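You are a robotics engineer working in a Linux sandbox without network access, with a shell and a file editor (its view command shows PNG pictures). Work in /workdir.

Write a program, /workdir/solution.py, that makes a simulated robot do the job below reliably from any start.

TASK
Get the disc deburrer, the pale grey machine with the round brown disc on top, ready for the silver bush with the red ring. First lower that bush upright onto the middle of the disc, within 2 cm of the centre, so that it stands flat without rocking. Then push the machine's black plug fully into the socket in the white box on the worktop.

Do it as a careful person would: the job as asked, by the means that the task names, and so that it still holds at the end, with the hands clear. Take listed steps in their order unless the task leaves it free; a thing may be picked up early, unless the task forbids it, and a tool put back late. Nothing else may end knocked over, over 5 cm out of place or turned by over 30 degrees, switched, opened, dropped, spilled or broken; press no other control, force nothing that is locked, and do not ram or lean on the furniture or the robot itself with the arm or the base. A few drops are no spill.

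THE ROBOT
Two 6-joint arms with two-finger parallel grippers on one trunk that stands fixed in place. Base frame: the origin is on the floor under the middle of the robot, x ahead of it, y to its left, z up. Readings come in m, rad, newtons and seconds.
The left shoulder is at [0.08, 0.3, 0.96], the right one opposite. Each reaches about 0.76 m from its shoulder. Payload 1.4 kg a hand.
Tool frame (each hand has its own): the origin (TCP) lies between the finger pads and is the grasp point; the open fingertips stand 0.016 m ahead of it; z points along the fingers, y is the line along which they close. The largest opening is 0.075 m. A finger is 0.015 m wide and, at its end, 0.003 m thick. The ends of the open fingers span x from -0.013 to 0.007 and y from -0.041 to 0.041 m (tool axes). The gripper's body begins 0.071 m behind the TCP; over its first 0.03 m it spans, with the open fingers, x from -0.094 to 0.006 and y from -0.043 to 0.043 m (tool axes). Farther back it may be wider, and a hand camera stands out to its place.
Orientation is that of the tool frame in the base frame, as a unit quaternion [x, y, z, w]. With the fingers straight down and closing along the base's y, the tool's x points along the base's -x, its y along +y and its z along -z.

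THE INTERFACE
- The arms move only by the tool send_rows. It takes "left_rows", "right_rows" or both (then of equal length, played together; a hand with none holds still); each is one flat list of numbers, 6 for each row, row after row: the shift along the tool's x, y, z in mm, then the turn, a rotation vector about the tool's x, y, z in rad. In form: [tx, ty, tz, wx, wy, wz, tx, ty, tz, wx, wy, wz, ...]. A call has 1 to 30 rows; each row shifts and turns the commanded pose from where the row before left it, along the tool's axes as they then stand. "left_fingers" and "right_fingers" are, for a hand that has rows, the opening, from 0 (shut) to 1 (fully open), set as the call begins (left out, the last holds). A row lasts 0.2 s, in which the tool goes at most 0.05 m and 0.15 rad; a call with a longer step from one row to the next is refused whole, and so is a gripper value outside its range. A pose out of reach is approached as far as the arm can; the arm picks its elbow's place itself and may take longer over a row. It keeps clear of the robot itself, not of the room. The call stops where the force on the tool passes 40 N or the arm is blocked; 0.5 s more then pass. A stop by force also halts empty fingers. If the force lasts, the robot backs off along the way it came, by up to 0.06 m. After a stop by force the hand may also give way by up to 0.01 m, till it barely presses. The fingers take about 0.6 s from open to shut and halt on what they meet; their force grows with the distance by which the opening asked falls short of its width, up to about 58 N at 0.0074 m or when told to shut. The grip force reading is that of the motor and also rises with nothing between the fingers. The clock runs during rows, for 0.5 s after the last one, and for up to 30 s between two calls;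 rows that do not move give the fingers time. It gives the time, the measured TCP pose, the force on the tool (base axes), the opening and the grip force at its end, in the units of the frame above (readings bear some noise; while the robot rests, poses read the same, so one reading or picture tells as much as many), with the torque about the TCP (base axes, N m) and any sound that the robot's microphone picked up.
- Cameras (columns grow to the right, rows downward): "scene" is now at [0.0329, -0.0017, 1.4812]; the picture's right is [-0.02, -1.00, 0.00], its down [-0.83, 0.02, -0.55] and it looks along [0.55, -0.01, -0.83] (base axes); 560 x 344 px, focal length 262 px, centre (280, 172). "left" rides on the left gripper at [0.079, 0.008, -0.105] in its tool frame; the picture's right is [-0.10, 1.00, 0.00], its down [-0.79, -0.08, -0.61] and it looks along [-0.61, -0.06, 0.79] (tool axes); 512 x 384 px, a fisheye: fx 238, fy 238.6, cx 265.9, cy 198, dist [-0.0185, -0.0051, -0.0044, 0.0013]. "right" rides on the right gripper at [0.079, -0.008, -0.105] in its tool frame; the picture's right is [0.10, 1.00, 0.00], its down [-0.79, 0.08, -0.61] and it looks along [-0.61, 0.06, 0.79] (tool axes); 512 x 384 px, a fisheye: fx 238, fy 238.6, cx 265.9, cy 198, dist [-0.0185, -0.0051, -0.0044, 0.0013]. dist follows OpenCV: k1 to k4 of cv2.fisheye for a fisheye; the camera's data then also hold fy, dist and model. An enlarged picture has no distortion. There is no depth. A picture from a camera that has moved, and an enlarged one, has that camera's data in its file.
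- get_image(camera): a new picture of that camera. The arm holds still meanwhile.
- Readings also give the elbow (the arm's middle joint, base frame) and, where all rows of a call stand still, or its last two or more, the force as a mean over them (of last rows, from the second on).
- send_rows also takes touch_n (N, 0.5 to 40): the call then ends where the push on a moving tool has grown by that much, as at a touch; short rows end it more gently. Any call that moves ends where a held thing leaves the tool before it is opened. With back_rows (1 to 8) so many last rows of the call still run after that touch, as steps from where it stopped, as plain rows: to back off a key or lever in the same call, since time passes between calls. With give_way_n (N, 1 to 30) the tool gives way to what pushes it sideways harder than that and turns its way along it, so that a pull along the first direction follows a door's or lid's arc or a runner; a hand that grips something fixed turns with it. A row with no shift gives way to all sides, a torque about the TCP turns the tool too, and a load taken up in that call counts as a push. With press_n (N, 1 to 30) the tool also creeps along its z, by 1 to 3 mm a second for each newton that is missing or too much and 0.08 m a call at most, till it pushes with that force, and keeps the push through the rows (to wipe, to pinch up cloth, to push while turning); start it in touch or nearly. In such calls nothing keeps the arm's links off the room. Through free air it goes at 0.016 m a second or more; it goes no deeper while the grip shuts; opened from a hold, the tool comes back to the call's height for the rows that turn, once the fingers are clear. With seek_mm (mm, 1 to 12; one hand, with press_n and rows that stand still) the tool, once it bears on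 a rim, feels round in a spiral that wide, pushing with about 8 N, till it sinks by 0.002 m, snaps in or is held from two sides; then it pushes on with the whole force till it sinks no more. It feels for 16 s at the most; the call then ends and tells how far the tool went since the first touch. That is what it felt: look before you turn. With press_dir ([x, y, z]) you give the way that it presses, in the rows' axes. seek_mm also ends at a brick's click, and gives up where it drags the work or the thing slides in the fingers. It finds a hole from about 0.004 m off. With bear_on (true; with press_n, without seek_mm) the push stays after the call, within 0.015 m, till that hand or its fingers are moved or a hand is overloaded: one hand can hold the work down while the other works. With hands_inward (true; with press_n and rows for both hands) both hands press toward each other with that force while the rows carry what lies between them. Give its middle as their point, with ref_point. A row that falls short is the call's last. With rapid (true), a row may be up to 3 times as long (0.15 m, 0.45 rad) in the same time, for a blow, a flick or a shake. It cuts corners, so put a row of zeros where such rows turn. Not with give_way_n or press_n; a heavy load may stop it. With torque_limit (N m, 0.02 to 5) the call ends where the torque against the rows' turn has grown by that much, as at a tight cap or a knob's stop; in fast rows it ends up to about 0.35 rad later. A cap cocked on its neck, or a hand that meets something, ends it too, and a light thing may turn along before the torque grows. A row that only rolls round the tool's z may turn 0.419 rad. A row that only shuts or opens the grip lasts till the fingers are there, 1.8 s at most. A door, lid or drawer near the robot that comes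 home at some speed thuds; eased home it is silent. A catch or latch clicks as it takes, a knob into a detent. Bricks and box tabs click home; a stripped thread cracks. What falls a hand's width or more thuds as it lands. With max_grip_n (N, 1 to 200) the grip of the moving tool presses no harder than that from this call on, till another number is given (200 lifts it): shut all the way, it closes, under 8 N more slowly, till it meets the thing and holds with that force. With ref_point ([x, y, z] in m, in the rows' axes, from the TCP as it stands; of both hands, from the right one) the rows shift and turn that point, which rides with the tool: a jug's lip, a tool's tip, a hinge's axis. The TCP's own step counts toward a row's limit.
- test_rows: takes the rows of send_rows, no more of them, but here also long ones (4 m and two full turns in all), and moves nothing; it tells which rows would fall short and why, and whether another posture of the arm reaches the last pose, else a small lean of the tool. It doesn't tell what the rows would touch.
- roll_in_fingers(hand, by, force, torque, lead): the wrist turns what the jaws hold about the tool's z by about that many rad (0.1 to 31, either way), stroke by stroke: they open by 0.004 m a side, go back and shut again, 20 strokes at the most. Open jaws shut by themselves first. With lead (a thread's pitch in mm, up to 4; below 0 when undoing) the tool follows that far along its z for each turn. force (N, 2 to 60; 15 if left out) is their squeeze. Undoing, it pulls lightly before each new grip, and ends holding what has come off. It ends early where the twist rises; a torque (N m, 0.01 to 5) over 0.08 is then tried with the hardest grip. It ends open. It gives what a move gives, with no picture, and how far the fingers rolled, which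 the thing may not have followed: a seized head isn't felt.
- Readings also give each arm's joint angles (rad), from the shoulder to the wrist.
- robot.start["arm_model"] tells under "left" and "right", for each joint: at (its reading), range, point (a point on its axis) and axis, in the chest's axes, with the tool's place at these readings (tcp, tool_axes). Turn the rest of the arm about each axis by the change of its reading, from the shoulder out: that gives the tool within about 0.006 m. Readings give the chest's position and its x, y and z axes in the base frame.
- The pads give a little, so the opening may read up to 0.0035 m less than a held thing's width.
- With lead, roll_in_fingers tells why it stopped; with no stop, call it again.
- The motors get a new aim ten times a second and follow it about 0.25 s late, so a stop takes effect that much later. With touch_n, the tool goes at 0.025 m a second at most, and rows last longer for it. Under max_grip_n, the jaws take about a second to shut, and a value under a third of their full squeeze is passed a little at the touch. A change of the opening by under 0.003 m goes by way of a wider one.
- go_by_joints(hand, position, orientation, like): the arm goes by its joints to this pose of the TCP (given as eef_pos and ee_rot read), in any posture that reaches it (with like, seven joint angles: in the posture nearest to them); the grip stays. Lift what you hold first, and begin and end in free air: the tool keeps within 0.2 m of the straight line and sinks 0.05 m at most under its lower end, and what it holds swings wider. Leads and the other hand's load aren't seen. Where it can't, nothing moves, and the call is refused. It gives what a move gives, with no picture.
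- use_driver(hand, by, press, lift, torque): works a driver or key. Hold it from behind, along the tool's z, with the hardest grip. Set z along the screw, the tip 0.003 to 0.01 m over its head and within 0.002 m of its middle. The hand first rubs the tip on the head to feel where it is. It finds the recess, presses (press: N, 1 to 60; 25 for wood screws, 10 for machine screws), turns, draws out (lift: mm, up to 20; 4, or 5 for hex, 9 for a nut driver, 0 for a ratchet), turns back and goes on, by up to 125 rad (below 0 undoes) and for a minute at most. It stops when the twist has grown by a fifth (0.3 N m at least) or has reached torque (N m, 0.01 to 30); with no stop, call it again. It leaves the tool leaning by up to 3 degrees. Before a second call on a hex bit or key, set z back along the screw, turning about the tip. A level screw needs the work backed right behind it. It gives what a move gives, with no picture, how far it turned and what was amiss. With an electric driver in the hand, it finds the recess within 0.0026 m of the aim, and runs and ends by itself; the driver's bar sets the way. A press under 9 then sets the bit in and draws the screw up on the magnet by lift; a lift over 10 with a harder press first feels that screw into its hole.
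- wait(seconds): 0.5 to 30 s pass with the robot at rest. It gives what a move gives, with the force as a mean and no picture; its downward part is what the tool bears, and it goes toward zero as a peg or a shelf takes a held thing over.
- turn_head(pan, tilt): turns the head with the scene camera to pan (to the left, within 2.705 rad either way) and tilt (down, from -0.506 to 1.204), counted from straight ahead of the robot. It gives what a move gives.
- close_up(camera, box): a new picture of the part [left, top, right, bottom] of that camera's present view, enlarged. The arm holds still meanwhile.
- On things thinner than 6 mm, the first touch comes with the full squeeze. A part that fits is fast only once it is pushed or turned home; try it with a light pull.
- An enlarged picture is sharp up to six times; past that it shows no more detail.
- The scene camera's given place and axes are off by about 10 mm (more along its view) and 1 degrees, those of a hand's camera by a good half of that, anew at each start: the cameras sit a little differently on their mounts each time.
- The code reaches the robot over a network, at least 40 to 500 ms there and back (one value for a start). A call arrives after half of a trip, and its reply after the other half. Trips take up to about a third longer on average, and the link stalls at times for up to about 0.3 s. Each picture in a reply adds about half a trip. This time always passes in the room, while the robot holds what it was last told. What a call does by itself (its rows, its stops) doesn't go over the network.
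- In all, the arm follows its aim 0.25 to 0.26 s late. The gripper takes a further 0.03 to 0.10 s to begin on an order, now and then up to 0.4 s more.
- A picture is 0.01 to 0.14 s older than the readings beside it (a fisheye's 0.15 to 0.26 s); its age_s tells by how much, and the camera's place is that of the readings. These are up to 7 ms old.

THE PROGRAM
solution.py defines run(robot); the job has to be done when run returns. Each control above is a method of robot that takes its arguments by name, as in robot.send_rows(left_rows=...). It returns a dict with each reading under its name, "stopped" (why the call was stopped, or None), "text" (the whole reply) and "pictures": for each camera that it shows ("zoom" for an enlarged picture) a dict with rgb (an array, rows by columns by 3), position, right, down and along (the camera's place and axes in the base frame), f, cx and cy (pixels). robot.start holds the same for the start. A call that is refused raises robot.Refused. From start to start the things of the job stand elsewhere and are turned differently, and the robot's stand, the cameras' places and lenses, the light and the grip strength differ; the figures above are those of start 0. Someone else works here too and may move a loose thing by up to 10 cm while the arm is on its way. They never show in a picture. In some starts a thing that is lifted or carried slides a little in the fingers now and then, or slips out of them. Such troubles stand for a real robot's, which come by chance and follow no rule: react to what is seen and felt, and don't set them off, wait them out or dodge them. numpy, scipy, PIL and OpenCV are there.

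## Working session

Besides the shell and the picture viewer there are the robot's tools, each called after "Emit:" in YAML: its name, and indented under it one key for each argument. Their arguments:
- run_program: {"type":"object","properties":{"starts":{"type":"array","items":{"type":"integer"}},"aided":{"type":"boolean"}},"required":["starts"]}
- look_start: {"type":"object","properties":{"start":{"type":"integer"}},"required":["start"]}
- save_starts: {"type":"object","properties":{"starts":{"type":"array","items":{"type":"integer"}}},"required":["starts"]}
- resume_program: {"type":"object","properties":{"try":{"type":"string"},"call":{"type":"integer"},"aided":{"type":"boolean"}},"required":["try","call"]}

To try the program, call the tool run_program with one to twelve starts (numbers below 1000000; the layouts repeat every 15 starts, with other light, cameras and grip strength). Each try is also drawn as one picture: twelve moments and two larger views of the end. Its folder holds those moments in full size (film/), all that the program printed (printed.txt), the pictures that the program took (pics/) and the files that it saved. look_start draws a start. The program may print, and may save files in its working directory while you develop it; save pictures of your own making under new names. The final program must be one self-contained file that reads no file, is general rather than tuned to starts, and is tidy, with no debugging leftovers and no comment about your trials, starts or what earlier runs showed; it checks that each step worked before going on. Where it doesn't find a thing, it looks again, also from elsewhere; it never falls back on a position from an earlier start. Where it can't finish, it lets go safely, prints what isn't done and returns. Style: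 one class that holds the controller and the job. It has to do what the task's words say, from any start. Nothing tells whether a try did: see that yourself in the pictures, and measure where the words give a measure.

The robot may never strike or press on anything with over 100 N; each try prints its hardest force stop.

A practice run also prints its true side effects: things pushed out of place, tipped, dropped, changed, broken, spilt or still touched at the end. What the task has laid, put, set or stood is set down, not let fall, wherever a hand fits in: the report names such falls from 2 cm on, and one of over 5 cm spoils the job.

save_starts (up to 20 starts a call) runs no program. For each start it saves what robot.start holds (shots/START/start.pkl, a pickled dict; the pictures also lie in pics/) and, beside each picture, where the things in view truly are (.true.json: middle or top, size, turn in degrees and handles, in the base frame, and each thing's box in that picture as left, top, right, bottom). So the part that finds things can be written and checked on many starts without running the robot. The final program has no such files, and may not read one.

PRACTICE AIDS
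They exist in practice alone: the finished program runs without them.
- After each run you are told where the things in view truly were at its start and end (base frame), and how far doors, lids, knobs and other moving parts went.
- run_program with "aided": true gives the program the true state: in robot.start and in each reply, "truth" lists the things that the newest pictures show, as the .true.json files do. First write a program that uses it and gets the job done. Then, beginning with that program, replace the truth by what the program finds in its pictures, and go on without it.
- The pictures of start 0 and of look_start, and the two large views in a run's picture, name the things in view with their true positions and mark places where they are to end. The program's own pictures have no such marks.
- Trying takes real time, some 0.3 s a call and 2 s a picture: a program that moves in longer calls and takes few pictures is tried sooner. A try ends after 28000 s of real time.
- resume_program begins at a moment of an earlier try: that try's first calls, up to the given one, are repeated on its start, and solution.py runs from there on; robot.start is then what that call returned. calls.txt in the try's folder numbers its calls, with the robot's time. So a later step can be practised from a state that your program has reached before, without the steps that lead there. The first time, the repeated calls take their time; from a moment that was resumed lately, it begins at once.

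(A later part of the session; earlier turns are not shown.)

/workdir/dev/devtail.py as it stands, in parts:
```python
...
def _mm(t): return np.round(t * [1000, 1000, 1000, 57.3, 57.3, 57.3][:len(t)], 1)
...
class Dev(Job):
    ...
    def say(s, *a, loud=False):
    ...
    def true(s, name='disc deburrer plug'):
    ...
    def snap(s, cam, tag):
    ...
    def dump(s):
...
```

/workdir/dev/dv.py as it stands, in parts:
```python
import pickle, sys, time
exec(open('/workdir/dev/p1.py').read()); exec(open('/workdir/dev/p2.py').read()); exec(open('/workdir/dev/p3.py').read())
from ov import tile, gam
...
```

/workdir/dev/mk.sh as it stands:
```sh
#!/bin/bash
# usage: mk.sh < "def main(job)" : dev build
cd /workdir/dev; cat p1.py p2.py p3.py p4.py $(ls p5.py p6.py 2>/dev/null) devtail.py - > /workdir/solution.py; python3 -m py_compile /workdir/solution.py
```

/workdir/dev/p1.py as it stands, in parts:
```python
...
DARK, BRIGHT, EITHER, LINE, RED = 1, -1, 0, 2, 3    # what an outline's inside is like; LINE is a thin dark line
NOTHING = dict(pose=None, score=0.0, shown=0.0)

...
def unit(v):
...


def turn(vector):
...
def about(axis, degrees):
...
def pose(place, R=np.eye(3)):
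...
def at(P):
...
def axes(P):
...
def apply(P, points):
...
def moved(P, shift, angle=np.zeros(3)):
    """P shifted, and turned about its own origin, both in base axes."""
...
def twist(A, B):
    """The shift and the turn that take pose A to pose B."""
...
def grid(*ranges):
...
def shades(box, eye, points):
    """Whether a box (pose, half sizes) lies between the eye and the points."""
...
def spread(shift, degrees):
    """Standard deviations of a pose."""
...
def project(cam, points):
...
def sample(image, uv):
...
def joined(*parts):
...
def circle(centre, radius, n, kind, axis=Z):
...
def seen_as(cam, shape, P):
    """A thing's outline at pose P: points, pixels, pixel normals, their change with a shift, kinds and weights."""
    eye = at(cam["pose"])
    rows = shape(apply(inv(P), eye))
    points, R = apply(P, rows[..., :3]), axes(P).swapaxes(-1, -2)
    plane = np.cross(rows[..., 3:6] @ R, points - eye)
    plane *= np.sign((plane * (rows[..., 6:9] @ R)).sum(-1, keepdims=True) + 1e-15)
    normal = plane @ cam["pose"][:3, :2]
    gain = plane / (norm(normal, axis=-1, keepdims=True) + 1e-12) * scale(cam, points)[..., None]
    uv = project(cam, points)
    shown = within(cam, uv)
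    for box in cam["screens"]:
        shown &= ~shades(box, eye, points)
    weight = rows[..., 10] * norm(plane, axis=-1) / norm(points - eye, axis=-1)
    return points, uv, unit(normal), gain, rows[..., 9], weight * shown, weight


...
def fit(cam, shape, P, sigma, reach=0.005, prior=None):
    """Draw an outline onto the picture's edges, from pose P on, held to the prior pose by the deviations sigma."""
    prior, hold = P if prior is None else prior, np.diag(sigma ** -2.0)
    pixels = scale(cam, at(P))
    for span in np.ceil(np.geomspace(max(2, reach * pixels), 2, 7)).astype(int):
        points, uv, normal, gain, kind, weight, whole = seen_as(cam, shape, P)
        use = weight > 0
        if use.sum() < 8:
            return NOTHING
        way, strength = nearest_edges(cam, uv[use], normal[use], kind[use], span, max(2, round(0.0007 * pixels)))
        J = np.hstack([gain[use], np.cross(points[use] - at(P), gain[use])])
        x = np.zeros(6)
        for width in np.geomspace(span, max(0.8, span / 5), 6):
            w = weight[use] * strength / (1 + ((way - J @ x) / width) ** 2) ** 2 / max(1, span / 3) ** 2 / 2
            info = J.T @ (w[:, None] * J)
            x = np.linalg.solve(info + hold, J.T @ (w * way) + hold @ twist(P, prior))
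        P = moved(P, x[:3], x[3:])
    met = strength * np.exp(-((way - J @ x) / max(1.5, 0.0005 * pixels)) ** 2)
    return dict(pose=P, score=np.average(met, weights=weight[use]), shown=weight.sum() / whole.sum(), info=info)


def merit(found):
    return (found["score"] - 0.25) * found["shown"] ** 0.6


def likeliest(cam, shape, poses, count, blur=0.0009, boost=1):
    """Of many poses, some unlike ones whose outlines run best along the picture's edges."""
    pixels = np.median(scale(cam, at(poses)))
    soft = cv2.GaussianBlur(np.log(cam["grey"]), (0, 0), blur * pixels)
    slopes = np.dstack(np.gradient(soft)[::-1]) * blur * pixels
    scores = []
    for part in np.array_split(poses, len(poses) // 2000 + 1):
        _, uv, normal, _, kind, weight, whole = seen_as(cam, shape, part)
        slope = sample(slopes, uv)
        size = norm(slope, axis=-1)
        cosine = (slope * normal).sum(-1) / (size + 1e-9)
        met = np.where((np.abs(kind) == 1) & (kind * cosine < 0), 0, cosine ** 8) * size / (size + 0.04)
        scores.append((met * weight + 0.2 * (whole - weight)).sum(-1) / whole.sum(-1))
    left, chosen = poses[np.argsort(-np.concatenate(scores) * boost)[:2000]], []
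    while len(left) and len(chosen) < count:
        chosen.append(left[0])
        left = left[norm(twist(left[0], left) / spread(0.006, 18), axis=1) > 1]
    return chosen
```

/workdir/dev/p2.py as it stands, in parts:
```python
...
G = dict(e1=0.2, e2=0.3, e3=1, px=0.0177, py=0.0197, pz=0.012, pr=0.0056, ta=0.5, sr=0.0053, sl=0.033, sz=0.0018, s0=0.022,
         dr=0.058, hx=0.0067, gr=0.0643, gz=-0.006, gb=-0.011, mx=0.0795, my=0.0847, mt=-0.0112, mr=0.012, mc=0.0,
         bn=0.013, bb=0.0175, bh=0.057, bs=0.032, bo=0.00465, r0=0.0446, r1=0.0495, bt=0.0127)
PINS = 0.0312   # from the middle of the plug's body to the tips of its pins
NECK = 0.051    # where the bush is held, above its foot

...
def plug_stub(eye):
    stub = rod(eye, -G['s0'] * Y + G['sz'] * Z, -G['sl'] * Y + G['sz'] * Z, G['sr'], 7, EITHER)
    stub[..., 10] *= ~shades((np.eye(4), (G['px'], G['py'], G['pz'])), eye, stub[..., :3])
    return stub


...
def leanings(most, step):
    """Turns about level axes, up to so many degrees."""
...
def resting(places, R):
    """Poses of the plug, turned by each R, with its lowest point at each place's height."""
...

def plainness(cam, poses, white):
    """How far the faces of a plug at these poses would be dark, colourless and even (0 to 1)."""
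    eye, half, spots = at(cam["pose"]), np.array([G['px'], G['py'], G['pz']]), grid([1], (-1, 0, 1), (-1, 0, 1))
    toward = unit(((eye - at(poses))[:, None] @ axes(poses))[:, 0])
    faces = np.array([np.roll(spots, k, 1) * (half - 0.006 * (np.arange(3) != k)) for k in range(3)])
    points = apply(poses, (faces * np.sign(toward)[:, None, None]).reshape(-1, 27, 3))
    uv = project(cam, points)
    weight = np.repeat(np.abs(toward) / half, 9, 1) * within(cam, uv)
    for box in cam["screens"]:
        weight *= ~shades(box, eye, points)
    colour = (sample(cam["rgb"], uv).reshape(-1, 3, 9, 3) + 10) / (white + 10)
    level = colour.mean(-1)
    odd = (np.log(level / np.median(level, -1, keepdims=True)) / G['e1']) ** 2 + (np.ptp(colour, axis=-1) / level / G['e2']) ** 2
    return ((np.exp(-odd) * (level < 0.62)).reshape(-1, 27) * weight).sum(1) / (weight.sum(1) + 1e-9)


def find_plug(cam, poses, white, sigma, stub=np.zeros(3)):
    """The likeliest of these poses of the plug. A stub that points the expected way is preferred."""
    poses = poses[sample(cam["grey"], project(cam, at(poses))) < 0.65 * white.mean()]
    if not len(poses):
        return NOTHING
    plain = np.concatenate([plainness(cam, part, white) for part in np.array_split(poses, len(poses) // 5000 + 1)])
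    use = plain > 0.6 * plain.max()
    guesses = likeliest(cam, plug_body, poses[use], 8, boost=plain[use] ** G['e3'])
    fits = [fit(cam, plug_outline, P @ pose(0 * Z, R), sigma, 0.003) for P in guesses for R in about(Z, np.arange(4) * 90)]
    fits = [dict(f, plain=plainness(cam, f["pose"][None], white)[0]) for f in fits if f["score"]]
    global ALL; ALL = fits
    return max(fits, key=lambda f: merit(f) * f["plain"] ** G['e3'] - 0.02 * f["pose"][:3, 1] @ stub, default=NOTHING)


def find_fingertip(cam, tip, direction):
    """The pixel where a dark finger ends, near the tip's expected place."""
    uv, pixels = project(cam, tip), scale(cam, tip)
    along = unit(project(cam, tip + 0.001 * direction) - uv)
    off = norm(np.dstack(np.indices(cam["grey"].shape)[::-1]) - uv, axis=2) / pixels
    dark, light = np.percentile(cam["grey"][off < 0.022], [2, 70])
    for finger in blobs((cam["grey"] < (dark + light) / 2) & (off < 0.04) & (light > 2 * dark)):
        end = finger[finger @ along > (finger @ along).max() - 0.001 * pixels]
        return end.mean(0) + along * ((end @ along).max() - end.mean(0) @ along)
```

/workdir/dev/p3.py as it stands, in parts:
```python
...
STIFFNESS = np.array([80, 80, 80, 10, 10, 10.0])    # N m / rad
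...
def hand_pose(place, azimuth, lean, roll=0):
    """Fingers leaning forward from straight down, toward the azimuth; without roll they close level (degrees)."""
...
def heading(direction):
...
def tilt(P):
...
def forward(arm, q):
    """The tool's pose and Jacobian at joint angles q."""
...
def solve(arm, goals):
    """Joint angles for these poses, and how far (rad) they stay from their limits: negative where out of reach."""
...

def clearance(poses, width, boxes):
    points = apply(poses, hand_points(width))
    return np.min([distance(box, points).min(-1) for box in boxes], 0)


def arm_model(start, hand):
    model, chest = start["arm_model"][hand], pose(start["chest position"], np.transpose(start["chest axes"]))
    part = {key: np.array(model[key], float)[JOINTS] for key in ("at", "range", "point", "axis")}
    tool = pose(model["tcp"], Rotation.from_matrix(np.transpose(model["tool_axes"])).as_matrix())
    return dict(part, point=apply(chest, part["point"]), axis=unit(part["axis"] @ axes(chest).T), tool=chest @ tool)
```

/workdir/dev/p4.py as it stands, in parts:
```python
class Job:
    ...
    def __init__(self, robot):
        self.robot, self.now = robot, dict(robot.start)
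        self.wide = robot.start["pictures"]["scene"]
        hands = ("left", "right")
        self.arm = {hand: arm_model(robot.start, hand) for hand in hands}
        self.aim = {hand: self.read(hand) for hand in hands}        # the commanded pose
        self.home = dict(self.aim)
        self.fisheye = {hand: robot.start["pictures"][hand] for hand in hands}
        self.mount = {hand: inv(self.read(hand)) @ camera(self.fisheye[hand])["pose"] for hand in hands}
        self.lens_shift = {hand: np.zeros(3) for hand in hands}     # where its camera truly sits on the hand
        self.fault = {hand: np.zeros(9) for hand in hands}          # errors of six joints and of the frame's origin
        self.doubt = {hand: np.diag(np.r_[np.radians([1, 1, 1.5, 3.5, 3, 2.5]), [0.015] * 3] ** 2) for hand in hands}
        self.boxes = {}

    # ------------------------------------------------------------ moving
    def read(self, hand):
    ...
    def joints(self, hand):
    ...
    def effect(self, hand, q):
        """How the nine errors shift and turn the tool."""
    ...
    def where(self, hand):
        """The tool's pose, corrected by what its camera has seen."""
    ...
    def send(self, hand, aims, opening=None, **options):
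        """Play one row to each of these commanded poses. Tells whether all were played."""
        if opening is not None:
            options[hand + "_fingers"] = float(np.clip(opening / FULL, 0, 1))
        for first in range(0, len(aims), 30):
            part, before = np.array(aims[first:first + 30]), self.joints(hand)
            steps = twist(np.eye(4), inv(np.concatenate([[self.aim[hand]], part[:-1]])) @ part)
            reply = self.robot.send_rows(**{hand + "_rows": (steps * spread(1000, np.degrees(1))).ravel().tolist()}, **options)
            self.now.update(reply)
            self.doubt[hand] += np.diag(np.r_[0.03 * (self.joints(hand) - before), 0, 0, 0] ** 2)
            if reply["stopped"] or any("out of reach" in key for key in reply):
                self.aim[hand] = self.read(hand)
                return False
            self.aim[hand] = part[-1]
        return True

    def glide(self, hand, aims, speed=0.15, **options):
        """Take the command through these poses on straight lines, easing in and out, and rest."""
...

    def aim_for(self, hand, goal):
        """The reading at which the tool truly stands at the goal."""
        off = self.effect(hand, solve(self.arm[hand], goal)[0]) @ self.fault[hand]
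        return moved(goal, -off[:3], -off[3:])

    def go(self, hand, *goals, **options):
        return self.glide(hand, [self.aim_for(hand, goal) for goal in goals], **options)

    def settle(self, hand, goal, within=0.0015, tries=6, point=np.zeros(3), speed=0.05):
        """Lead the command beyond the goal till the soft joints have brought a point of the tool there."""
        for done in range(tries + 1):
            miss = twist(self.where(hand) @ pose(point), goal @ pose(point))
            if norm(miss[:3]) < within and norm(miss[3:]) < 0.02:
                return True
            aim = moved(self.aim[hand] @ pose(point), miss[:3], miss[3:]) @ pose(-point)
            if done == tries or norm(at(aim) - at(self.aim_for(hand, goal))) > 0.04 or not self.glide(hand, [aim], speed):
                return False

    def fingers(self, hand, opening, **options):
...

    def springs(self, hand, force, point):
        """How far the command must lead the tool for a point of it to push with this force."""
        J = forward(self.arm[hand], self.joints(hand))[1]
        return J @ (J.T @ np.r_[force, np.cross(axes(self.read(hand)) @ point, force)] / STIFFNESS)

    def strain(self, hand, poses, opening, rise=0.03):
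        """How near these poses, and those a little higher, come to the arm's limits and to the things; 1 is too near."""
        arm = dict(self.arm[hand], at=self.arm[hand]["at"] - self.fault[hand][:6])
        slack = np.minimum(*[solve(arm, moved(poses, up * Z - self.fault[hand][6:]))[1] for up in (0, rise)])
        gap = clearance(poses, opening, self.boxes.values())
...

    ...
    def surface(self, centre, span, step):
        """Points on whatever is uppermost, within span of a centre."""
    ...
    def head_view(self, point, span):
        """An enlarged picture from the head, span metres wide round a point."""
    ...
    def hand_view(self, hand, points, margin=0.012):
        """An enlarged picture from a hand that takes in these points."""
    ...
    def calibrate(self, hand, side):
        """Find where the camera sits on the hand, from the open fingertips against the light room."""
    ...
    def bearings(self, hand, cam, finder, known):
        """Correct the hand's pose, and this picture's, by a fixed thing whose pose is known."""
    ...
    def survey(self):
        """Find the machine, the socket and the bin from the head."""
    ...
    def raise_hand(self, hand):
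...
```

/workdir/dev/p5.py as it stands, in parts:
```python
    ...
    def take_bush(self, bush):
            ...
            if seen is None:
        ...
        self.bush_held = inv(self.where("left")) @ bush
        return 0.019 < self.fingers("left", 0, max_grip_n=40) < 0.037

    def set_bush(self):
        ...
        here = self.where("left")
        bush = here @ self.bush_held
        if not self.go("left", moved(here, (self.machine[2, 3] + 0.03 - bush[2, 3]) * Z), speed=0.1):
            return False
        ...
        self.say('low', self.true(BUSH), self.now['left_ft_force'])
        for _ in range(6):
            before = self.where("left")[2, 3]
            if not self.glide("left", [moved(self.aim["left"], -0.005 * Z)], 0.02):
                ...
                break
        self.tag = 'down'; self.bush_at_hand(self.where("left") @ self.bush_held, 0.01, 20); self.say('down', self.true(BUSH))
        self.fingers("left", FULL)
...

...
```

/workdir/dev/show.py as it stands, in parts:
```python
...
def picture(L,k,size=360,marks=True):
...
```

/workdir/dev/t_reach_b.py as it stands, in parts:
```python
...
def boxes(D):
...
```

View /workdir/dev/t.png

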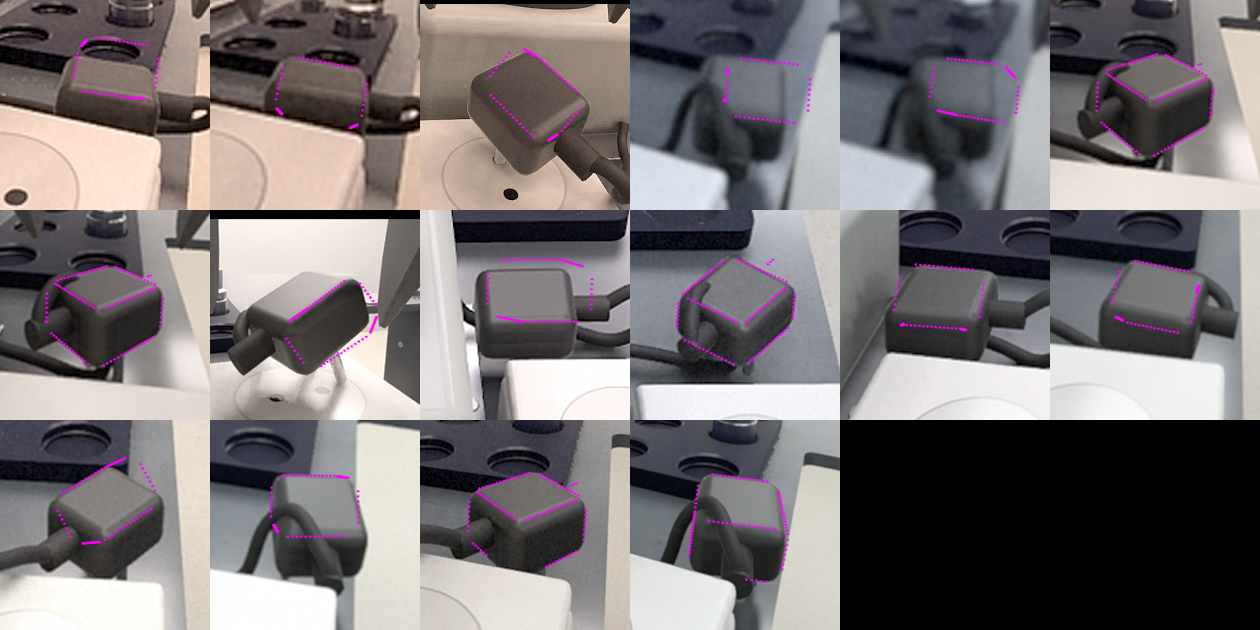

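```bash
cd /workdir/dev; python3 - <<'E'
s=open('p1.py').read()
s=s.replace('''    return (found["score"] - 0.25) * found["shown"] ** 0.6
''','''    return (found["score"] - G['b1']) * found["length"]
''')
s=s.replace('''NOTHING = dict(pose=None, score=0.0, shown=0.0)''','''NOTHING = dict(pose=None, score=0.0, shown=0.0, length=0.0)''')
s=s.replace('''shown=weight.sum() / whole.sum(), info=info)''','''shown=weight.sum() / whole.sum(),
                length=weight.sum(), info=info)''')
s=s.replace('''        scores.append((met * weight + 0.2 * (whole - weight)).sum(-1) / whole.sum(-1))''','''        scores.append(((met - G['b2']) * weight).sum(-1))''')
s=s.replace("_, uv, normal, _, kind, weight, whole = seen_as(cam, shape, part)","_, uv, normal, _, kind, weight, _ = seen_as(cam, shape, part)")
open('p1.py','w').write(s)
s=open('p2.py').read()
s=s.replace("G = dict(","G = dict(b1=0.35, b2=0.1, sw=1.0, ")
s=s.replace('''    stub[..., 10] *= ~shades((np.eye(4)''','''    stub = joined(stub, circle(-G['sl'] * Y + G['sz'] * Z, G['sr'], 12, EITHER, Y) + 0 * eye[..., None, :1])
    stub[..., 10] *= G['sw'] * ~shades((np.eye(4)''')
s=s.replace('''def plainness(cam, poses, white):''','''def plainness(cam, poses, white, stub=False):''')
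s=s.replace('''    colour = (sample(cam["rgb"], uv).reshape(-1, 3, 9, 3)''','''    if stub:
        weight *= ~shades((poses[0] @ pose(-0.028 * Y + G['sz'] * Z), (0.007, 0.009, 0.007)), eye, points)
    colour = (sample(cam["rgb"], uv).reshape(-1, 3, 9, 3)''')
s=s.replace('''f["pose"][None], white)[0])''','''f["pose"][None], white, True)[0])''')
s=s.replace('''merit(f) * f["plain"] ** G['e3'] - 0.02 * f["pose"][:3, 1] @ stub''','''merit(f) * f["plain"] ** G['e3'] - 2 * f["pose"][:3, 1] @ stub''')
open('p2.py','w').write(s)
E
export OMP_NUM_THREADS=1; python3 t_plug3.py; python3 t_plug3.py e3=0.5 | head -12
```

```text
37 40
7pre     BAD 1.7s sc 0.67 sh 1.00 pl 0.69 [26.  3.  2.] dyaw -84 tilt 26/4
7near    BAD 1.6s sc 0.83 sh 1.00 pl 0.56 [ 4.  4. -1.] dyaw 106 tilt 33/4
44near   BAD 1.9s sc 0.66 sh 1.00 pl 0.67 [5. 2. 0.] dyaw -32 tilt 29/7
0.68/0.62 0.72/0.63 0.68/0.52 0.70/0.82 0.71/0.76 0.77/0.67 0.74/0.64 0.70/0.32 0.76/0.48 0.71/0.76 0.79/0.95 0.74/0.82 0.85/0.80 0.76/0.89 0.75/0.82 0.76/0.94 0.77/0.63 0.77/0.81 0.84/0.78 0.84/0.68 0.75/0.88 0.76/0.84 0.76/0.83 0.77/0.72 0.75/0.82 0.83/0.74 0.77/0.71 0.75/0.62 0.77/0.69 0.82/0.87 0.77/0.85 0.79/0.86 0.79/0.79 0.74/0.76 0.75/0.81 0.74/0.67 0.69/0.69
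35 40
7pre     BAD 1.8s sc 0.73 sh 0.74 pl 0.63 [-2.  1.  2.] dyaw 9 tilt 36/4
7near    BAD 1.7s sc 0.74 sh 1.00 pl 0.49 [ 5.  4. -1.] dyaw -174 tilt 35/4
15plug   BAD 1.8s sc 0.74 sh 0.65 pl 0.93 [11. -1. -2.] dyaw 176 tilt 38/2
15rlook  BAD 2.2s sc 0.74 sh 1.00 pl 0.76 [11.  5. -3.] dyaw 97 tilt 34/2
21rlook  BAD 2.5s sc 0.77 sh 1.00 pl 0.73 [ 3.  4. -3.] dyaw -0 tilt 5/5
0.68/0.62 0.72/0.63 0.68/0.52 0.70/0.42 0.70/0.82 0.72/0.74 0.77/0.67 0.74/0.64 0.70/0.32 0.75/0.51 0.79/0.95 0.74/0.82 0.85/0.80 0.76/0.89 0.75/0.82 0.76/0.94 0.73/0.60 0.77/0.81 0.84/0.78 0.75/0.88 0.76/0.84 0.76/0.83 0.75/0.82 0.83/0.74 0.77/0.71 0.75/0.60 0.77/0.69 0.82/0.87 0.77/0.85 0.79/0.86 0.79/0.79 0.74/0.76 0.75/0.80 0.74/0.67 0.69/0.69
```

View /workdir/dev/t.png

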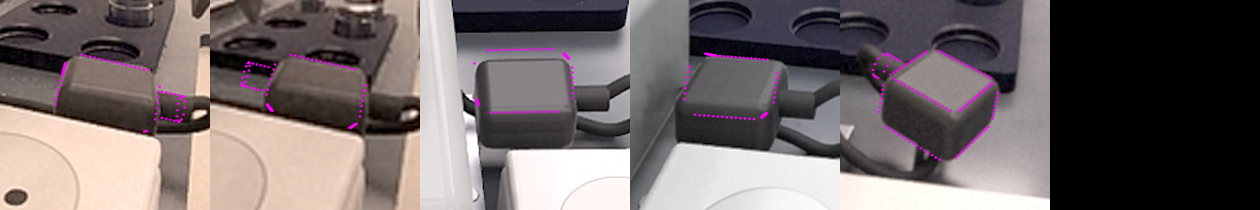

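```bash
cd /workdir/dev; python3 - <<'E'
s=open('p2.py').read()
a=s.index('def find_plug('); b=s.index('def find_fingertip')
s=s[:a]+'''def find_plug(cam, poses, white, sigma, expected=np.eye(4), trust=0.0):
    """The likeliest of these poses of the plug; little lean from the expected pose counts, and by trust, little turn."""
    poses = poses[sample(cam["grey"], project(cam, at(poses))) < 0.65 * white.mean()]
    if not len(poses):
        return NOTHING
    plain = np.concatenate([plainness(cam, part, white) for part in np.array_split(poses, len(poses) // 5000 + 1)])
    use = plain >= 0.6 * plain.max()
    guesses = likeliest(cam, plug_body, poses[use], 8, 0.0011, (plain * (1 - tilt(inv(expected) @ poses) / 200))[use])
    fits = [fit(cam, plug_outline, P @ pose(0 * Z, R), sigma, 0.003) for P in guesses for R in about(Z, np.arange(4) * 90)]
    for found in fits:
        found["worth"] = -np.inf
        if found["score"]:
            change, found["plain"] = inv(expected) @ found["pose"], plainness(cam, found["pose"][None], white, True)[0]
            found["worth"] = merit(found) * found["plain"] - 0.15 * tilt(change) + trust * (change[1, 1] - 1)
    global ALL; ALL = fits
    return max(fits, key=lambda found: found["worth"])


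'''+s[b:]
open('p2.py','w').write(s)
s=open('p1.py').read()
s=s.replace('''        shown &= ~shades(box, eye, points)''','''        shown &= ~shades((box[0], np.add(box[1], 0.0015)), eye, points)''')
open('p1.py','w').write(s)
s=open('p4.py').read()
a=s.index('    def aim_for('); b=s.index('    def go(')
s=s[:a]+'''    def aim_for(self, hand, goal):
        """The command under which the tool truly stands at the goal and exerts the force that is set."""
        q = solve(self.arm[hand], goal)[0]
        off = self.effect(hand, q) @ self.fault[hand]
        return self.loaded(hand, moved(goal, -off[:3], -off[3:]), q, self.force[hand] * Z)

    def loaded(self, hand, aim, q, force):
        """A command with the lead that the soft joints, at angles q, need for this force."""
        P, J = forward(self.arm[hand], q)
        lead = twist(P, forward(self.arm[hand], q + J[:3].T @ force / STIFFNESS)[0])
        return moved(aim, lead[:3], lead[3:])

    def exert(self, hand, force, **options):
        """Make the tool bear a weight where it is, or with a negative force, press down."""
        change, self.force[hand] = force - self.force[hand], force
        return self.glide(hand, [self.loaded(hand, self.aim[hand], self.joints(hand), change * Z)], **options)

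'''+s[b:]
a=s.index('    def springs('); b=s.index('    def strain(')
s=s[:a]+s[b:]
s=s.replace('''        self.boxes = {}
''','''        self.force = dict.fromkeys(hands, 0.0)                      # upward, N
        self.boxes = {}
''')
s=s.replace('''                self.aim[hand] = self.read(hand)
                return False''','''                self.aim[hand], self.force[hand] = self.read(hand), 0.0
                return False''')
open('p4.py','w').write(s)
s=open('p5.py').read()
s=s.replace('self.fingers("left", 0, max_grip_n=40)','self.fingers("left", 0)')
s=s.replace('''        bush = here @ self.bush_held
''','''        bush, self.force["left"] = here @ self.bush_held, BUSH_WEIGHT
''')
a=s.index("        for _ in range(6):\n            before"); b=s.index("        self.tag = 'down'")
s=s[:a]+'''        self.exert("left", -0.5, speed=0.03)
        for _ in range(4):
            before = self.where("left")[2, 3]
            self.say('down', _mm(twist(end, self.where('left'))), self.now['left_ft_force'])
            if not self.glide("left", [moved(self.aim["left"], -0.005 * Z)], 0.02):
                return False
            if before - self.where("left")[2, 3] < 0.001 and before < end[2, 3] + 0.004:
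                break
        self.force["left"] = 0.0
'''+s[b:]
open('p5.py','w').write(s)
s=open('p2.py').read()
s=s.replace("NECK = 0.051 ","BUSH_WEIGHT = 4.3\nNECK = 0.051 ")
open('p2.py','w').write(s)
E
cat > p6.py <<'E'

    # ------------------------------------------------------------ the plug (right hand)

    def socket_bearings(self, margin=0.012):
        corners = apply(self.socket, grid((-0.042, 0.042), (-0.042, 0.042), [0]))
        cam = self.hand_view("right", corners, margin)
        if self.bearings("right", cam, find_socket, self.socket):
            self.white["right"] = self.plate_colour(cam)
            return True
        return False

    def plate_colour(self, cam):
        uv = project(cam, apply(self.socket, 0.033 * about(Z, np.arange(12) * 30) @ X))
        return np.median(sample(cam["rgb"], uv), 0)

    def plug_in(self, cam, name, poses, sigma, trust):
        """Take the plug's pose from a picture. Tells whether it shows."""
        cam["screens"] = [self.boxes["socket"], self.boxes["case"]]
        found = find_plug(cam, poses, self.white[name], sigma, self.plug, trust)
        if found["score"]:
            P = found["pose"]
            self.say('plug %s %.2f %.2f w%.0f' % (self.tag, found['score'], found['plain'], found['worth']), _mm(apply(P, -0.0103 * Z) - at(self.socket)), 'yaw %.0f tilt %.0f' % (heading(P[:3, 0]), tilt(P)), self.true())
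        if found["score"] < 0.55 or found["worth"] < 8:
            return False
        self.plug = found["pose"]
        return True

    def plug_from_head(self):
        """Search all that the cord reaches, with the hand aside."""
        self.go("right", hand_pose(at(self.socket) + [-0.08, -0.15, 0.12], 45, 45))
        self.tag = 'aside'
        self.socket_bearings(0.05)
        centre = at(self.socket) + [0.07, 0, 0]
        cam = self.head_view(centre, 0.3)
        self.white["scene"], self.plug = self.plate_colour(cam), pose(centre)
        places = self.surface(centre, 0.11, 0.004)
        places = places[places[:, 2] < self.socket[2, 3] + 0.001]
        for lean in (0, 45):
            self.tag = 'head'
            poses = resting(places, leanings(lean, 15)[:, None] @ about(Z, np.arange(0, 180, 15)))
            if self.plug_in(cam, "scene", poses, spread((0.005, 0.005, 0.002), 8), 0):
                self.tag = 'head2'
                if self.plug_near(self.head_view(at(self.plug), 0.15), "scene", 0.016, 1):
                    return
        raise RuntimeError("the plug is not to be seen")

    def plug_near(self, cam, name, span, trust):
        poses = resting(self.surface(at(self.plug), span, 0.004), leanings(45, 15)[:, None] @ about(Z, np.arange(0, 180, 15)))
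        return self.plug_in(cam, name, poses, spread((0.005, 0.005, 0.002), 8), trust)

    def plug_at_hand(self, span):
        self.socket_bearings()
        return self.plug_near(self.hand_view("right", at(self.plug), 0.035 + span), "right", span, 3)

    def plug_in_fingers(self, span, lean, trust):
        """Find how the plug lies in the fingers."""
        self.plug = self.where("right") @ self.plug_held
        offsets = np.arange(-span, span + 0.001, 0.003)
        places = apply(self.where("right"), at(self.plug_held) * [1, 0, 1] + grid(offsets, (-0.002, 0, 0.002), offsets))
        turns = leanings(lean, 10)[:, None] @ about(Z, np.arange(-lean, lean + 1, 10))
        poses = pose(places[:, None, None], axes(self.plug) @ turns).reshape(-1, 4, 4)
        if not self.plug_in(self.hand_view("right", at(self.plug) - 0.005 * Z, 0.045), "right", poses, spread(0.004, 6), trust):
            return False
        self.plug_held = inv(self.where("right")) @ self.plug
        self.say('held', _mm(at(self.plug_held)), 'axis', _mm(self.plug_held[1, :3]), self.width('right'))
        return True

    def prospects(self, held):
        """For ways of holding the plug: the cost of the best next step, and the plug's heading at it."""
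        exits = np.arange(-120, 151, 10)
        fingers = inv(held)[:, :3, 2]
        lean = np.degrees(np.arctan2(norm(fingers[:, :2], axis=1), -fingers[:, 2]))
        azimuth = (heading(fingers)[:, None] + exits + 90 + 180) % 360 - 180
        azimuths, leans = np.arange(-60, 111, 5), np.arange(10, 76, 5)
        table = self.strain("right", hand_pose(at(self.socket) + 0.022 * Z, azimuths[:, None], leans) @ pose(-GRIP), 0.05)
        i, j = np.round((azimuth + 60) / 5).astype(int), np.round((lean[:, None] - 10) / 5).astype(int)
        cost = np.pad(table, 1, constant_values=99)[np.clip(i + 1, 0, len(azimuths) + 1), np.clip(j + 1, 0, len(leans) + 1)]
        root = apply(self.machine, CORD_ROOT)
        pull = norm(at(self.socket) + [0.008, 0, 0.033] + 0.033 * about(Z, exits) @ X - root, axis=1)
        cost = cost + np.where(exits == 0, 0, 1.5 + ((exits - 15) / 80) ** 2 + np.exp((pull - 0.135) / 0.008))
        return cost.min(1), exits[cost.argmin(1)]

    def plan_plug(self, tried):
        """Choose how to grip the plug: flat on its sides, over a diagonal, or by a corner beside the cord."""
        azimuth, lean, roll = grid(np.arange(-50, 101, 5), np.arange(15, 66, 5), np.arange(-30, 31, 10)).T
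        hands = hand_pose(at(self.plug) + 0.003 * self.plug[:3, 2], azimuth, lean, roll)
        lines = unit(np.array([[1, 0, 0], [0.9, 1, 0], [-0.9, 1, 0], [0, 1, 0]])) @ axes(self.plug).T
        cosines = hands[:, :3, 1] @ lines.T
        costs = [0, 0.4, 0.4, 1.0] + (np.degrees(np.arccos(np.abs(cosines).clip(0, 1))) / [25, 14, 14, 14]) ** 2
        kind, every = costs.argmin(1), np.arange(len(hands))
        line = lines[kind] * np.sign(cosines[every, kind])[:, None]
        plugs = moved(self.plug, 0, np.cross(line, hands[:, :3, 1]))
        back = np.cross(line, self.plug[:3, 2])
        back *= -np.sign((back * hands[:, :3, 2]).sum(1, keepdims=True))
        hands = moved(hands, 0.018 * back * (kind == 3)[:, None]) @ pose(-GRIP)
        opening = np.array([0.058, 0.068, 0.068, 0.056])[kind]
        future, exits = self.prospects(inv(hands) @ plugs)
        cost = costs.min(1) + future + (roll / 40) ** 2
        for before in tried:
            cost += 0.5 * np.exp(-(norm(twist(before, hands) / spread(0.02, 20), axis=1)) ** 2)
        use = np.argsort(cost)[:1200]
        strain = self.strain("right", hands[use], opening[use], 0.045)
        best = use[np.argmin(cost[use] + strain)]
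        self.say('plan', 'ADDB'[kind[best]], 'e %.0f' % heading(-self.plug[:3, 1]), azimuth[best], lean[best], roll[best], 'cost %.2f future %.2f strain %.2f' % (costs[best].min(), future[best], strain[np.argmin(cost[use] + strain)]), 'next', exits[best], loud=True)
        self.plug_held = inv(hands[best]) @ plugs[best]
        return hands[best], opening[best]

    def take_plug(self, tried):
        """Grip and lift the plug. Tells whether it is seen in the fingers."""
        for _ in range(3):
            planned = self.plug
            grip, opening = self.plan_plug(tried)
            here = self.where("right")
            self.go("right", moved(here, max(0, grip[2, 3] + 0.06 - here[2, 3]) * Z), moved(grip, 0.05 * Z), opening=opening)
            self.settle("right", moved(grip, 0.045 * Z), 0.003, 3)
            self.tag = 'hover'
            if not self.plug_at_hand(0.024):
                return False
            if norm(twist(planned, self.plug) / spread(0.012, 10)) < 1:
                break
        tried.append(grip)
        grip = moved(grip, at(self.plug) - at(planned))
        self.settle("right", moved(grip, 0.025 * Z), 0.002, 3)
        self.settle("right", grip, 0.002, 4)
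        self.say('at', self.true()); self.snap(self.hand_view("right", at(self.plug), 0.05), 'at')
        width = self.fingers("right", 0)
        self.say('width', width, self.true(), loud=True)
        if not 0.03 < width < 0.058:
            return False
        rise = max(0.015, self.socket[2, 3] + PINS + 0.012 - self.plug[2, 3])
        self.tag = 'lifted'
        return self.go("right", moved(grip, rise * Z), speed=0.06) and self.plug_in_fingers(0.009, 40, 3)

    def bring_plug(self, goal, gap):
        """Take the held plug to a gap above a pose over the socket, by sight. Tells whether it is still held."""
        pins = apply(self.plug_held, -PINS * Z)
        if not self.go("right", moved(goal, 0.012 * Z) @ inv(self.plug_held), speed=0.06):
            return False
        for height, within, span, lean in ((0.008, 0.002, 0.006, 20), (gap, 0.0008, 0.003, 10)):
            self.settle("right", moved(goal, height * Z) @ inv(self.plug_held), within, 4, pins)
            self.tag = 'over %g' % height
            self.socket_bearings()
            if not self.plug_in_fingers(span, lean, 5):
                return False
            pins = apply(self.plug_held, -PINS * Z)
        self.settle("right", moved(goal, gap * Z) @ inv(self.plug_held), 0.0008, 6, pins)
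        return True

    def pins(self):
        """Where the held plug's pins end, from the middle of the socket."""
        return apply(inv(self.socket) @ self.where("right") @ self.plug_held, -PINS * Z)
E
python3 - <<'E'
s=open('/workdir/dev/p2.py').read()
s=s.replace("BUSH_WEIGHT =","GRIP = 0.006 * Z    # where the fingers hold the plug, in the tool frame\nCORD_ROOT = np.array([0.058, -0.085, -0.076])   # where the cord leaves the machine\nBUSH_WEIGHT =",1)
open('/workdir/dev/p2.py','w').write(s)
s=open('/workdir/dev/p4.py').read()
s=s.replace('''        self.boxes = {}
''','''        self.boxes, self.white = {}, {}
''')
open('/workdir/dev/p4.py','w').write(s)
s=open('/workdir/dev/p3.py').read()
print(s[s.index('def clearance'):s.index('def arm_model')])
E
cat > exp3.py <<'E'
def main(job):
    h='right'
    job.survey(); job.raise_hand(h); job.calibrate(h,-1)
    job.plug_from_head()
    if not job.take_plug([]): job.say('not taken',loud=True); return
    c,e=job.prospects(job.plug_held[None]); job.say('prospects',c,e,loud=True)
    goal=job.socket@pose(PINS*Z,about(Z,90+e[0]))
    if not job.bring_plug(goal,0.003): job.say('lost',loud=True); return
    job.say('pins',_mm(job.pins()),job.true(),loud=True)
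    job.dump()
    for f in (-2,-4,-7,-10,-15,-20,-25):
        ok=job.exert(h,f,speed=0.04)
        job.say(f,ok,'pins',_mm(job.pins()),'tilt %.1f'%tilt(job.where(h)@job.plug_held),job.now['right_ft_force'],job.true(),loud=True)
        if not ok: break
    job.snap(job.hand_view(h,at(job.socket)+0.02*Z,0.05),'pushed')
    job.exert(h,0); job.fingers(h,0.07); job.say(job.true(),loud=True)
    job.snap(job.hand_view(h,at(job.socket)+0.02*Z,0.05),'open')
E
bash mk.sh < exp3.py
```

```text
def clearance(poses, width, boxes):
    points = apply(poses, hand_points(width))
    return np.min([distance(box, points).min(-1) for box in boxes], 0)
```

Emit:
run_program:
  starts: [4,10,8]
  aided: true

```text
start 4: the program ran to its end; ended at 83 s after 56 calls; force stops 0; side effects: none; picture: runs/017_start4/film.png
truly, at the start (base frame, m): red-ringed short bush middle [0.515, 0.197, 0.899], turned 65.0 degrees; abrasive disc middle [0.597, 0.05, 0.961], turned to 0.0 degrees (shut 0.0, open 360.0); disc deburrer plug middle [0.646, -0.088, 0.891], turned 89.0 degrees; socket middle [0.557, -0.097, 0.898], turned 90.0 degrees; reject bin middle [0.64, 0.31, 0.915], turned 90.0 degrees; suction head middle [0.595, -0.48, 0.89], turned 90.0 degrees; vent button middle [0.595, -0.48, 0.922], slid to -0.0 (shut 0.0, open 0.003); disc deburrer cord middle [0.66, -0.081, 0.886]; black nest plate middle [0.499, -0.687, 0.8], turned 90.0 degrees
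truly, at the end (base frame, m): red-ringed short bush middle [0.515, 0.197, 0.899], turned 65.0 degrees; abrasive disc middle [0.597, 0.05, 0.961], turned to 0.0 degrees (shut 0.0, open 360.0); disc deburrer plug middle [0.557, -0.098, 0.918], turned 90.0 degrees; socket middle [0.557, -0.097, 0.898], turned 90.0 degrees; disc deburrer cord middle [0.617, -0.08, 0.896]; reject bin middle [0.64, 0.31, 0.915], turned 90.0 degrees; machined bush middle [0.8, -0.092, 0.902], turned 90.0 degrees; finished part carrier middle [0.8, -0.06, 0.876], turned 90.0 degrees; machined bush middle [0.868, -0.092, 0.902], turned 90.0 degrees; machined bush middle [0.868, -0.027, 0.902], turned 90.0 degrees; vent button middle [0.595, -0.48, 0.922], slid to -0.0 (shut 0.0, open 0.003); suction head middle [0.595, -0.48, 0.89], turned 90.0 degrees; square cover plate middle [0.876, -0.26, 0.871], turned 86.0 degrees; parts scale middle [0.87, 0.14, 0.879], turned 90.0 degrees
truly, parts that move: abrasive disc turns from 0 (shut) to 360 (open) degrees: 0 at the start, 0 to 0 on the way, 0 at the end; vent button slides from 0 (shut) to 3 (open) mm: -0 at the start, -0 to -0 on the way, -0 at the end
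 12.1 plan A e -0 5 45 10 cost 0.18 future 0.21 strain 0.20 next 0
 35.8 width 0.0362 TRUE [ 91.  12. -17.] yaw 92.0 tilt 7
 38.2 prospects [0.2] [0]
 63.1 pins [-1.6 -0.4  0.5] TRUE [ 0.  0. 22.] yaw 90.0 tilt 0
 64.7 -2 True pins [-3.  -0.6 -2. ] tilt 0.7 [-2.2, -0.7, -2.0] TRUE [-1.  0. 20.] yaw 90.0 tilt 0
 66.2 -4 True pins [-2.4 -0.9 -3.5] tilt 0.7 [1.8, 0.4, 0.5] TRUE [ 0.  0. 19.] yaw 90.0 tilt 0
 68.2 -7 True pins [-3.1 -0.6 -7.2] tilt 1.1 [-1.6, -1.6, 1.1] TRUE [ 0.  0. 16.] yaw 90.0 tilt 0
 70.1 -10 True pins [ -3.8  -1.1 -10.1] tilt 1.4 [-0.3, 0.2, 6.6] TRUE [ 0.  0. 14.] yaw 90.0 tilt 0
 72.5 -15 True pins [ -5.9  -1.2 -17.4] tilt 2.9 [-0.5, 0.4, 11.2] TRUE [0. 0. 9.] yaw 90.0 tilt 1
 74.9 -20 True pins [ -6.3  -1.9 -20.6] tilt 3.7 [-2.2, -0.7, 18.3] TRUE [0. 0. 8.] yaw 90.0 tilt 1
 77.2 -25 True pins [ -8.6  -4.1 -29.5] tilt 5.7 [-2.9, -0.8, 24.7] TRUE [0. 0. 8.] yaw 90.0 tilt 2
 82.4 TRUE [ 0. -1.  9.] yaw 90.0 tilt 3

start 10: the program ran to its end; ended at 38 s after 28 calls; force stops 0; side effects: none; picture: runs/017_start10/film.png
truly, at the start (base frame, m): red-ringed short bush middle [0.524, 0.077, 0.899], turned 143.0 degrees; abrasive disc middle [0.547, -0.05, 0.961], turned to 0.0 degrees (shut 0.0, open 360.0); disc deburrer plug middle [0.599, -0.232, 0.891], turned 114.0 degrees; socket middle [0.507, -0.197, 0.898], turned 90.0 degrees; disc deburrer cord middle [0.617, -0.189, 0.887]; reject bin middle [0.59, 0.21, 0.915], turned 90.0 degrees; suction head middle [0.545, -0.58, 0.89], turned 90.0 degrees; vent button middle [0.545, -0.58, 0.922], slid to -0.0 (shut 0.0, open 0.003); machined bush middle [0.75, -0.192, 0.902], turned 90.0 degrees; finished part carrier middle [0.75, -0.16, 0.876], turned 90.0 degrees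; square cover plate middle [0.826, -0.36, 0.871], turned 86.0 degrees; machined bush middle [0.818, -0.192, 0.902], turned 90.0 degrees
truly, at the end (base frame, m): red-ringed short bush middle [0.524, 0.077, 0.899], turned 143.0 degrees; abrasive disc middle [0.547, -0.05, 0.961], turned to 0.0 degrees (shut 0.0, open 360.0); disc deburrer plug middle [0.601, -0.235, 0.891], turned 119.0 degrees; socket middle [0.507, -0.197, 0.898], turned 90.0 degrees; disc deburrer cord middle [0.617, -0.189, 0.887]; machined bush middle [0.75, -0.192, 0.902], turned 90.0 degrees; finished part carrier middle [0.75, -0.16, 0.876], turned 90.0 degrees; machined bush middle [0.818, -0.192, 0.902], turned 90.0 degrees; machined bush middle [0.818, -0.127, 0.902], turned 90.0 degrees; square cover plate middle [0.826, -0.36, 0.871], turned 86.0 degrees; reject bin middle [0.59, 0.21, 0.915], turned 90.0 degrees; square cover plate middle [0.828, -0.465, 0.871], turned 91.0 degrees; suction head middle [0.545, -0.58, 0.89], turned 90.0 degrees; parts scale middle [0.82, 0.04, 0.879], turned 90.0 degrees
truly, parts that move: abrasive disc turns from 0 (shut) to 360 (open) degrees: 0 at the start, 0 to 0 on the way, 0 at the end; vent button slides from 0 (shut) to 3 (open) mm: -0 at the start, -0 to -0 on the way, -0 at the end
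 11.6 plan A e 26 25 35 0 cost 0.01 future 0.21 strain 0.06 next 0
 35.1 width 0.0353 TRUE [ 91. -32. -18.] yaw 113.0 tilt 3
 37.5 not taken

start 8: the program ran to its end; ended at 69 s after 44 calls; force stops 0; side effects: deburrer cord is still touched; picture: runs/017_start8/film.png
truly, at the start (base frame, m): red-ringed short bush middle [0.485, 0.13, 0.899], turned 33.0 degrees; abrasive disc middle [0.547, 0.0, 0.961], turned to 0.0 degrees (shut 0.0, open 360.0); disc deburrer plug middle [0.592, -0.152, 0.892], turned -133.0 degrees; socket middle [0.507, -0.147, 0.898], turned 90.0 degrees; disc deburrer cord middle [0.59, -0.129, 0.891]; suction head middle [0.545, -0.53, 0.89], turned 90.0 degrees; vent button middle [0.545, -0.53, 0.922], slid to -0.0 (shut 0.0, open 0.003); reject bin middle [0.59, 0.26, 0.915], turned 90.0 degrees; machined bush middle [0.75, -0.142, 0.902], turned 90.0 degrees; finished part carrier middle [0.75, -0.11, 0.876], turned 90.0 degrees; square cover plate middle [0.826, -0.31, 0.871], turned 86.0 degrees; square cover plate middle [0.828, -0.415, 0.871], turned 91.0 degrees; machined bush middle [0.818, -0.142, 0.902], turned 90.0 degrees
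truly, at the end (base frame, m): red-ringed short bush middle [0.485, 0.13, 0.899], turned 33.0 degrees; abrasive disc middle [0.547, 0.0, 0.961], turned to 0.0 degrees (shut 0.0, open 360.0); disc deburrer plug middle [0.5, -0.146, 0.93], turned 157.0 degrees; socket middle [0.507, -0.147, 0.898], turned 90.0 degrees; disc deburrer cord middle [0.557, -0.113, 0.923]; machined bush middle [0.75, -0.142, 0.902], turned 90.0 degrees; finished part carrier middle [0.75, -0.11, 0.876], turned 90.0 degrees; reject bin middle [0.59, 0.26, 0.915], turned 90.0 degrees; machined bush middle [0.818, -0.142, 0.902], turned 90.0 degrees; machined bush middle [0.818, -0.077, 0.902], turned 90.0 degrees; square cover plate middle [0.826, -0.31, 0.871], turned 86.0 degrees; parts scale middle [0.82, 0.09, 0.879], turned 90.0 degrees; suction head middle [0.545, -0.53, 0.89], turned 90.0 degrees; square cover plate middle [0.828, -0.415, 0.871], turned 91.0 degrees
truly, parts that move: abrasive disc turns from 0 (shut) to 360 (open) degrees: 0 at the start, 0 to 0 on the way, 0 at the end; vent button slides from 0 (shut) to 3 (open) mm: -0 at the start, -0 to -0 on the way, -0 at the end
 12.3 plan D e 136 5 30 0 cost 0.49 future 2.54 strain 0.27 next 80
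 34.1 width 0.0525 TRUE [ 85.  -5. -17.] yaw -133.0 tilt 5
 36.3 prospects [2.7] [90]
 48.2 pins [5.1 9.8 1.5] TRUE [ 9.  6. 21.] yaw 172.0 tilt 1
 53.2 -2 True pins [4.  9.5 1.2] tilt 2.1 [8.7, 4.0, -1.4] TRUE [ 8.  6. 21.] yaw 172.0 tilt 1
 54.5 -4 True pins [ 3.7 10.   0.6] tilt 2.1 [12.9, 5.7, -0.3] TRUE [ 8.  6. 21.] yaw 172.0 tilt 1
 56.1 -7 True pins [ 3.5 10.1 -0.6] tilt 2.0 [8.4, 3.6, -0.6] TRUE [ 8.  6. 21.] yaw 172.0 tilt 1
 57.7 -10 True pins [ 3.3  9.9 -1.6] tilt 2.0 [10.0, 4.8, 3.5] TRUE [ 8.  6. 21.] yaw 172.0 tilt 1
 59.6 -15 True pins [ 2.7 10.9 -3.7] tilt 2.0 [7.7, 4.4, 8.7] TRUE [ 8.  7. 21.] yaw 172.0 tilt 2
 61.6 -20 True pins [ 1.9 11.9 -6. ] tilt 2.1 [2.8, 0.6, 11.3] TRUE [ 8.  7. 21.] yaw 173.0 tilt 2
 63.6 -25 True pins [ 0.4 11.8 -9.7] tilt 2.5 [1.6, 1.3, 17.7] TRUE [ 8.  7. 21.] yaw 173.0 tilt 2
 68.2 TRUE [-7.  1. 21.] yaw 157.0 tilt 6
```

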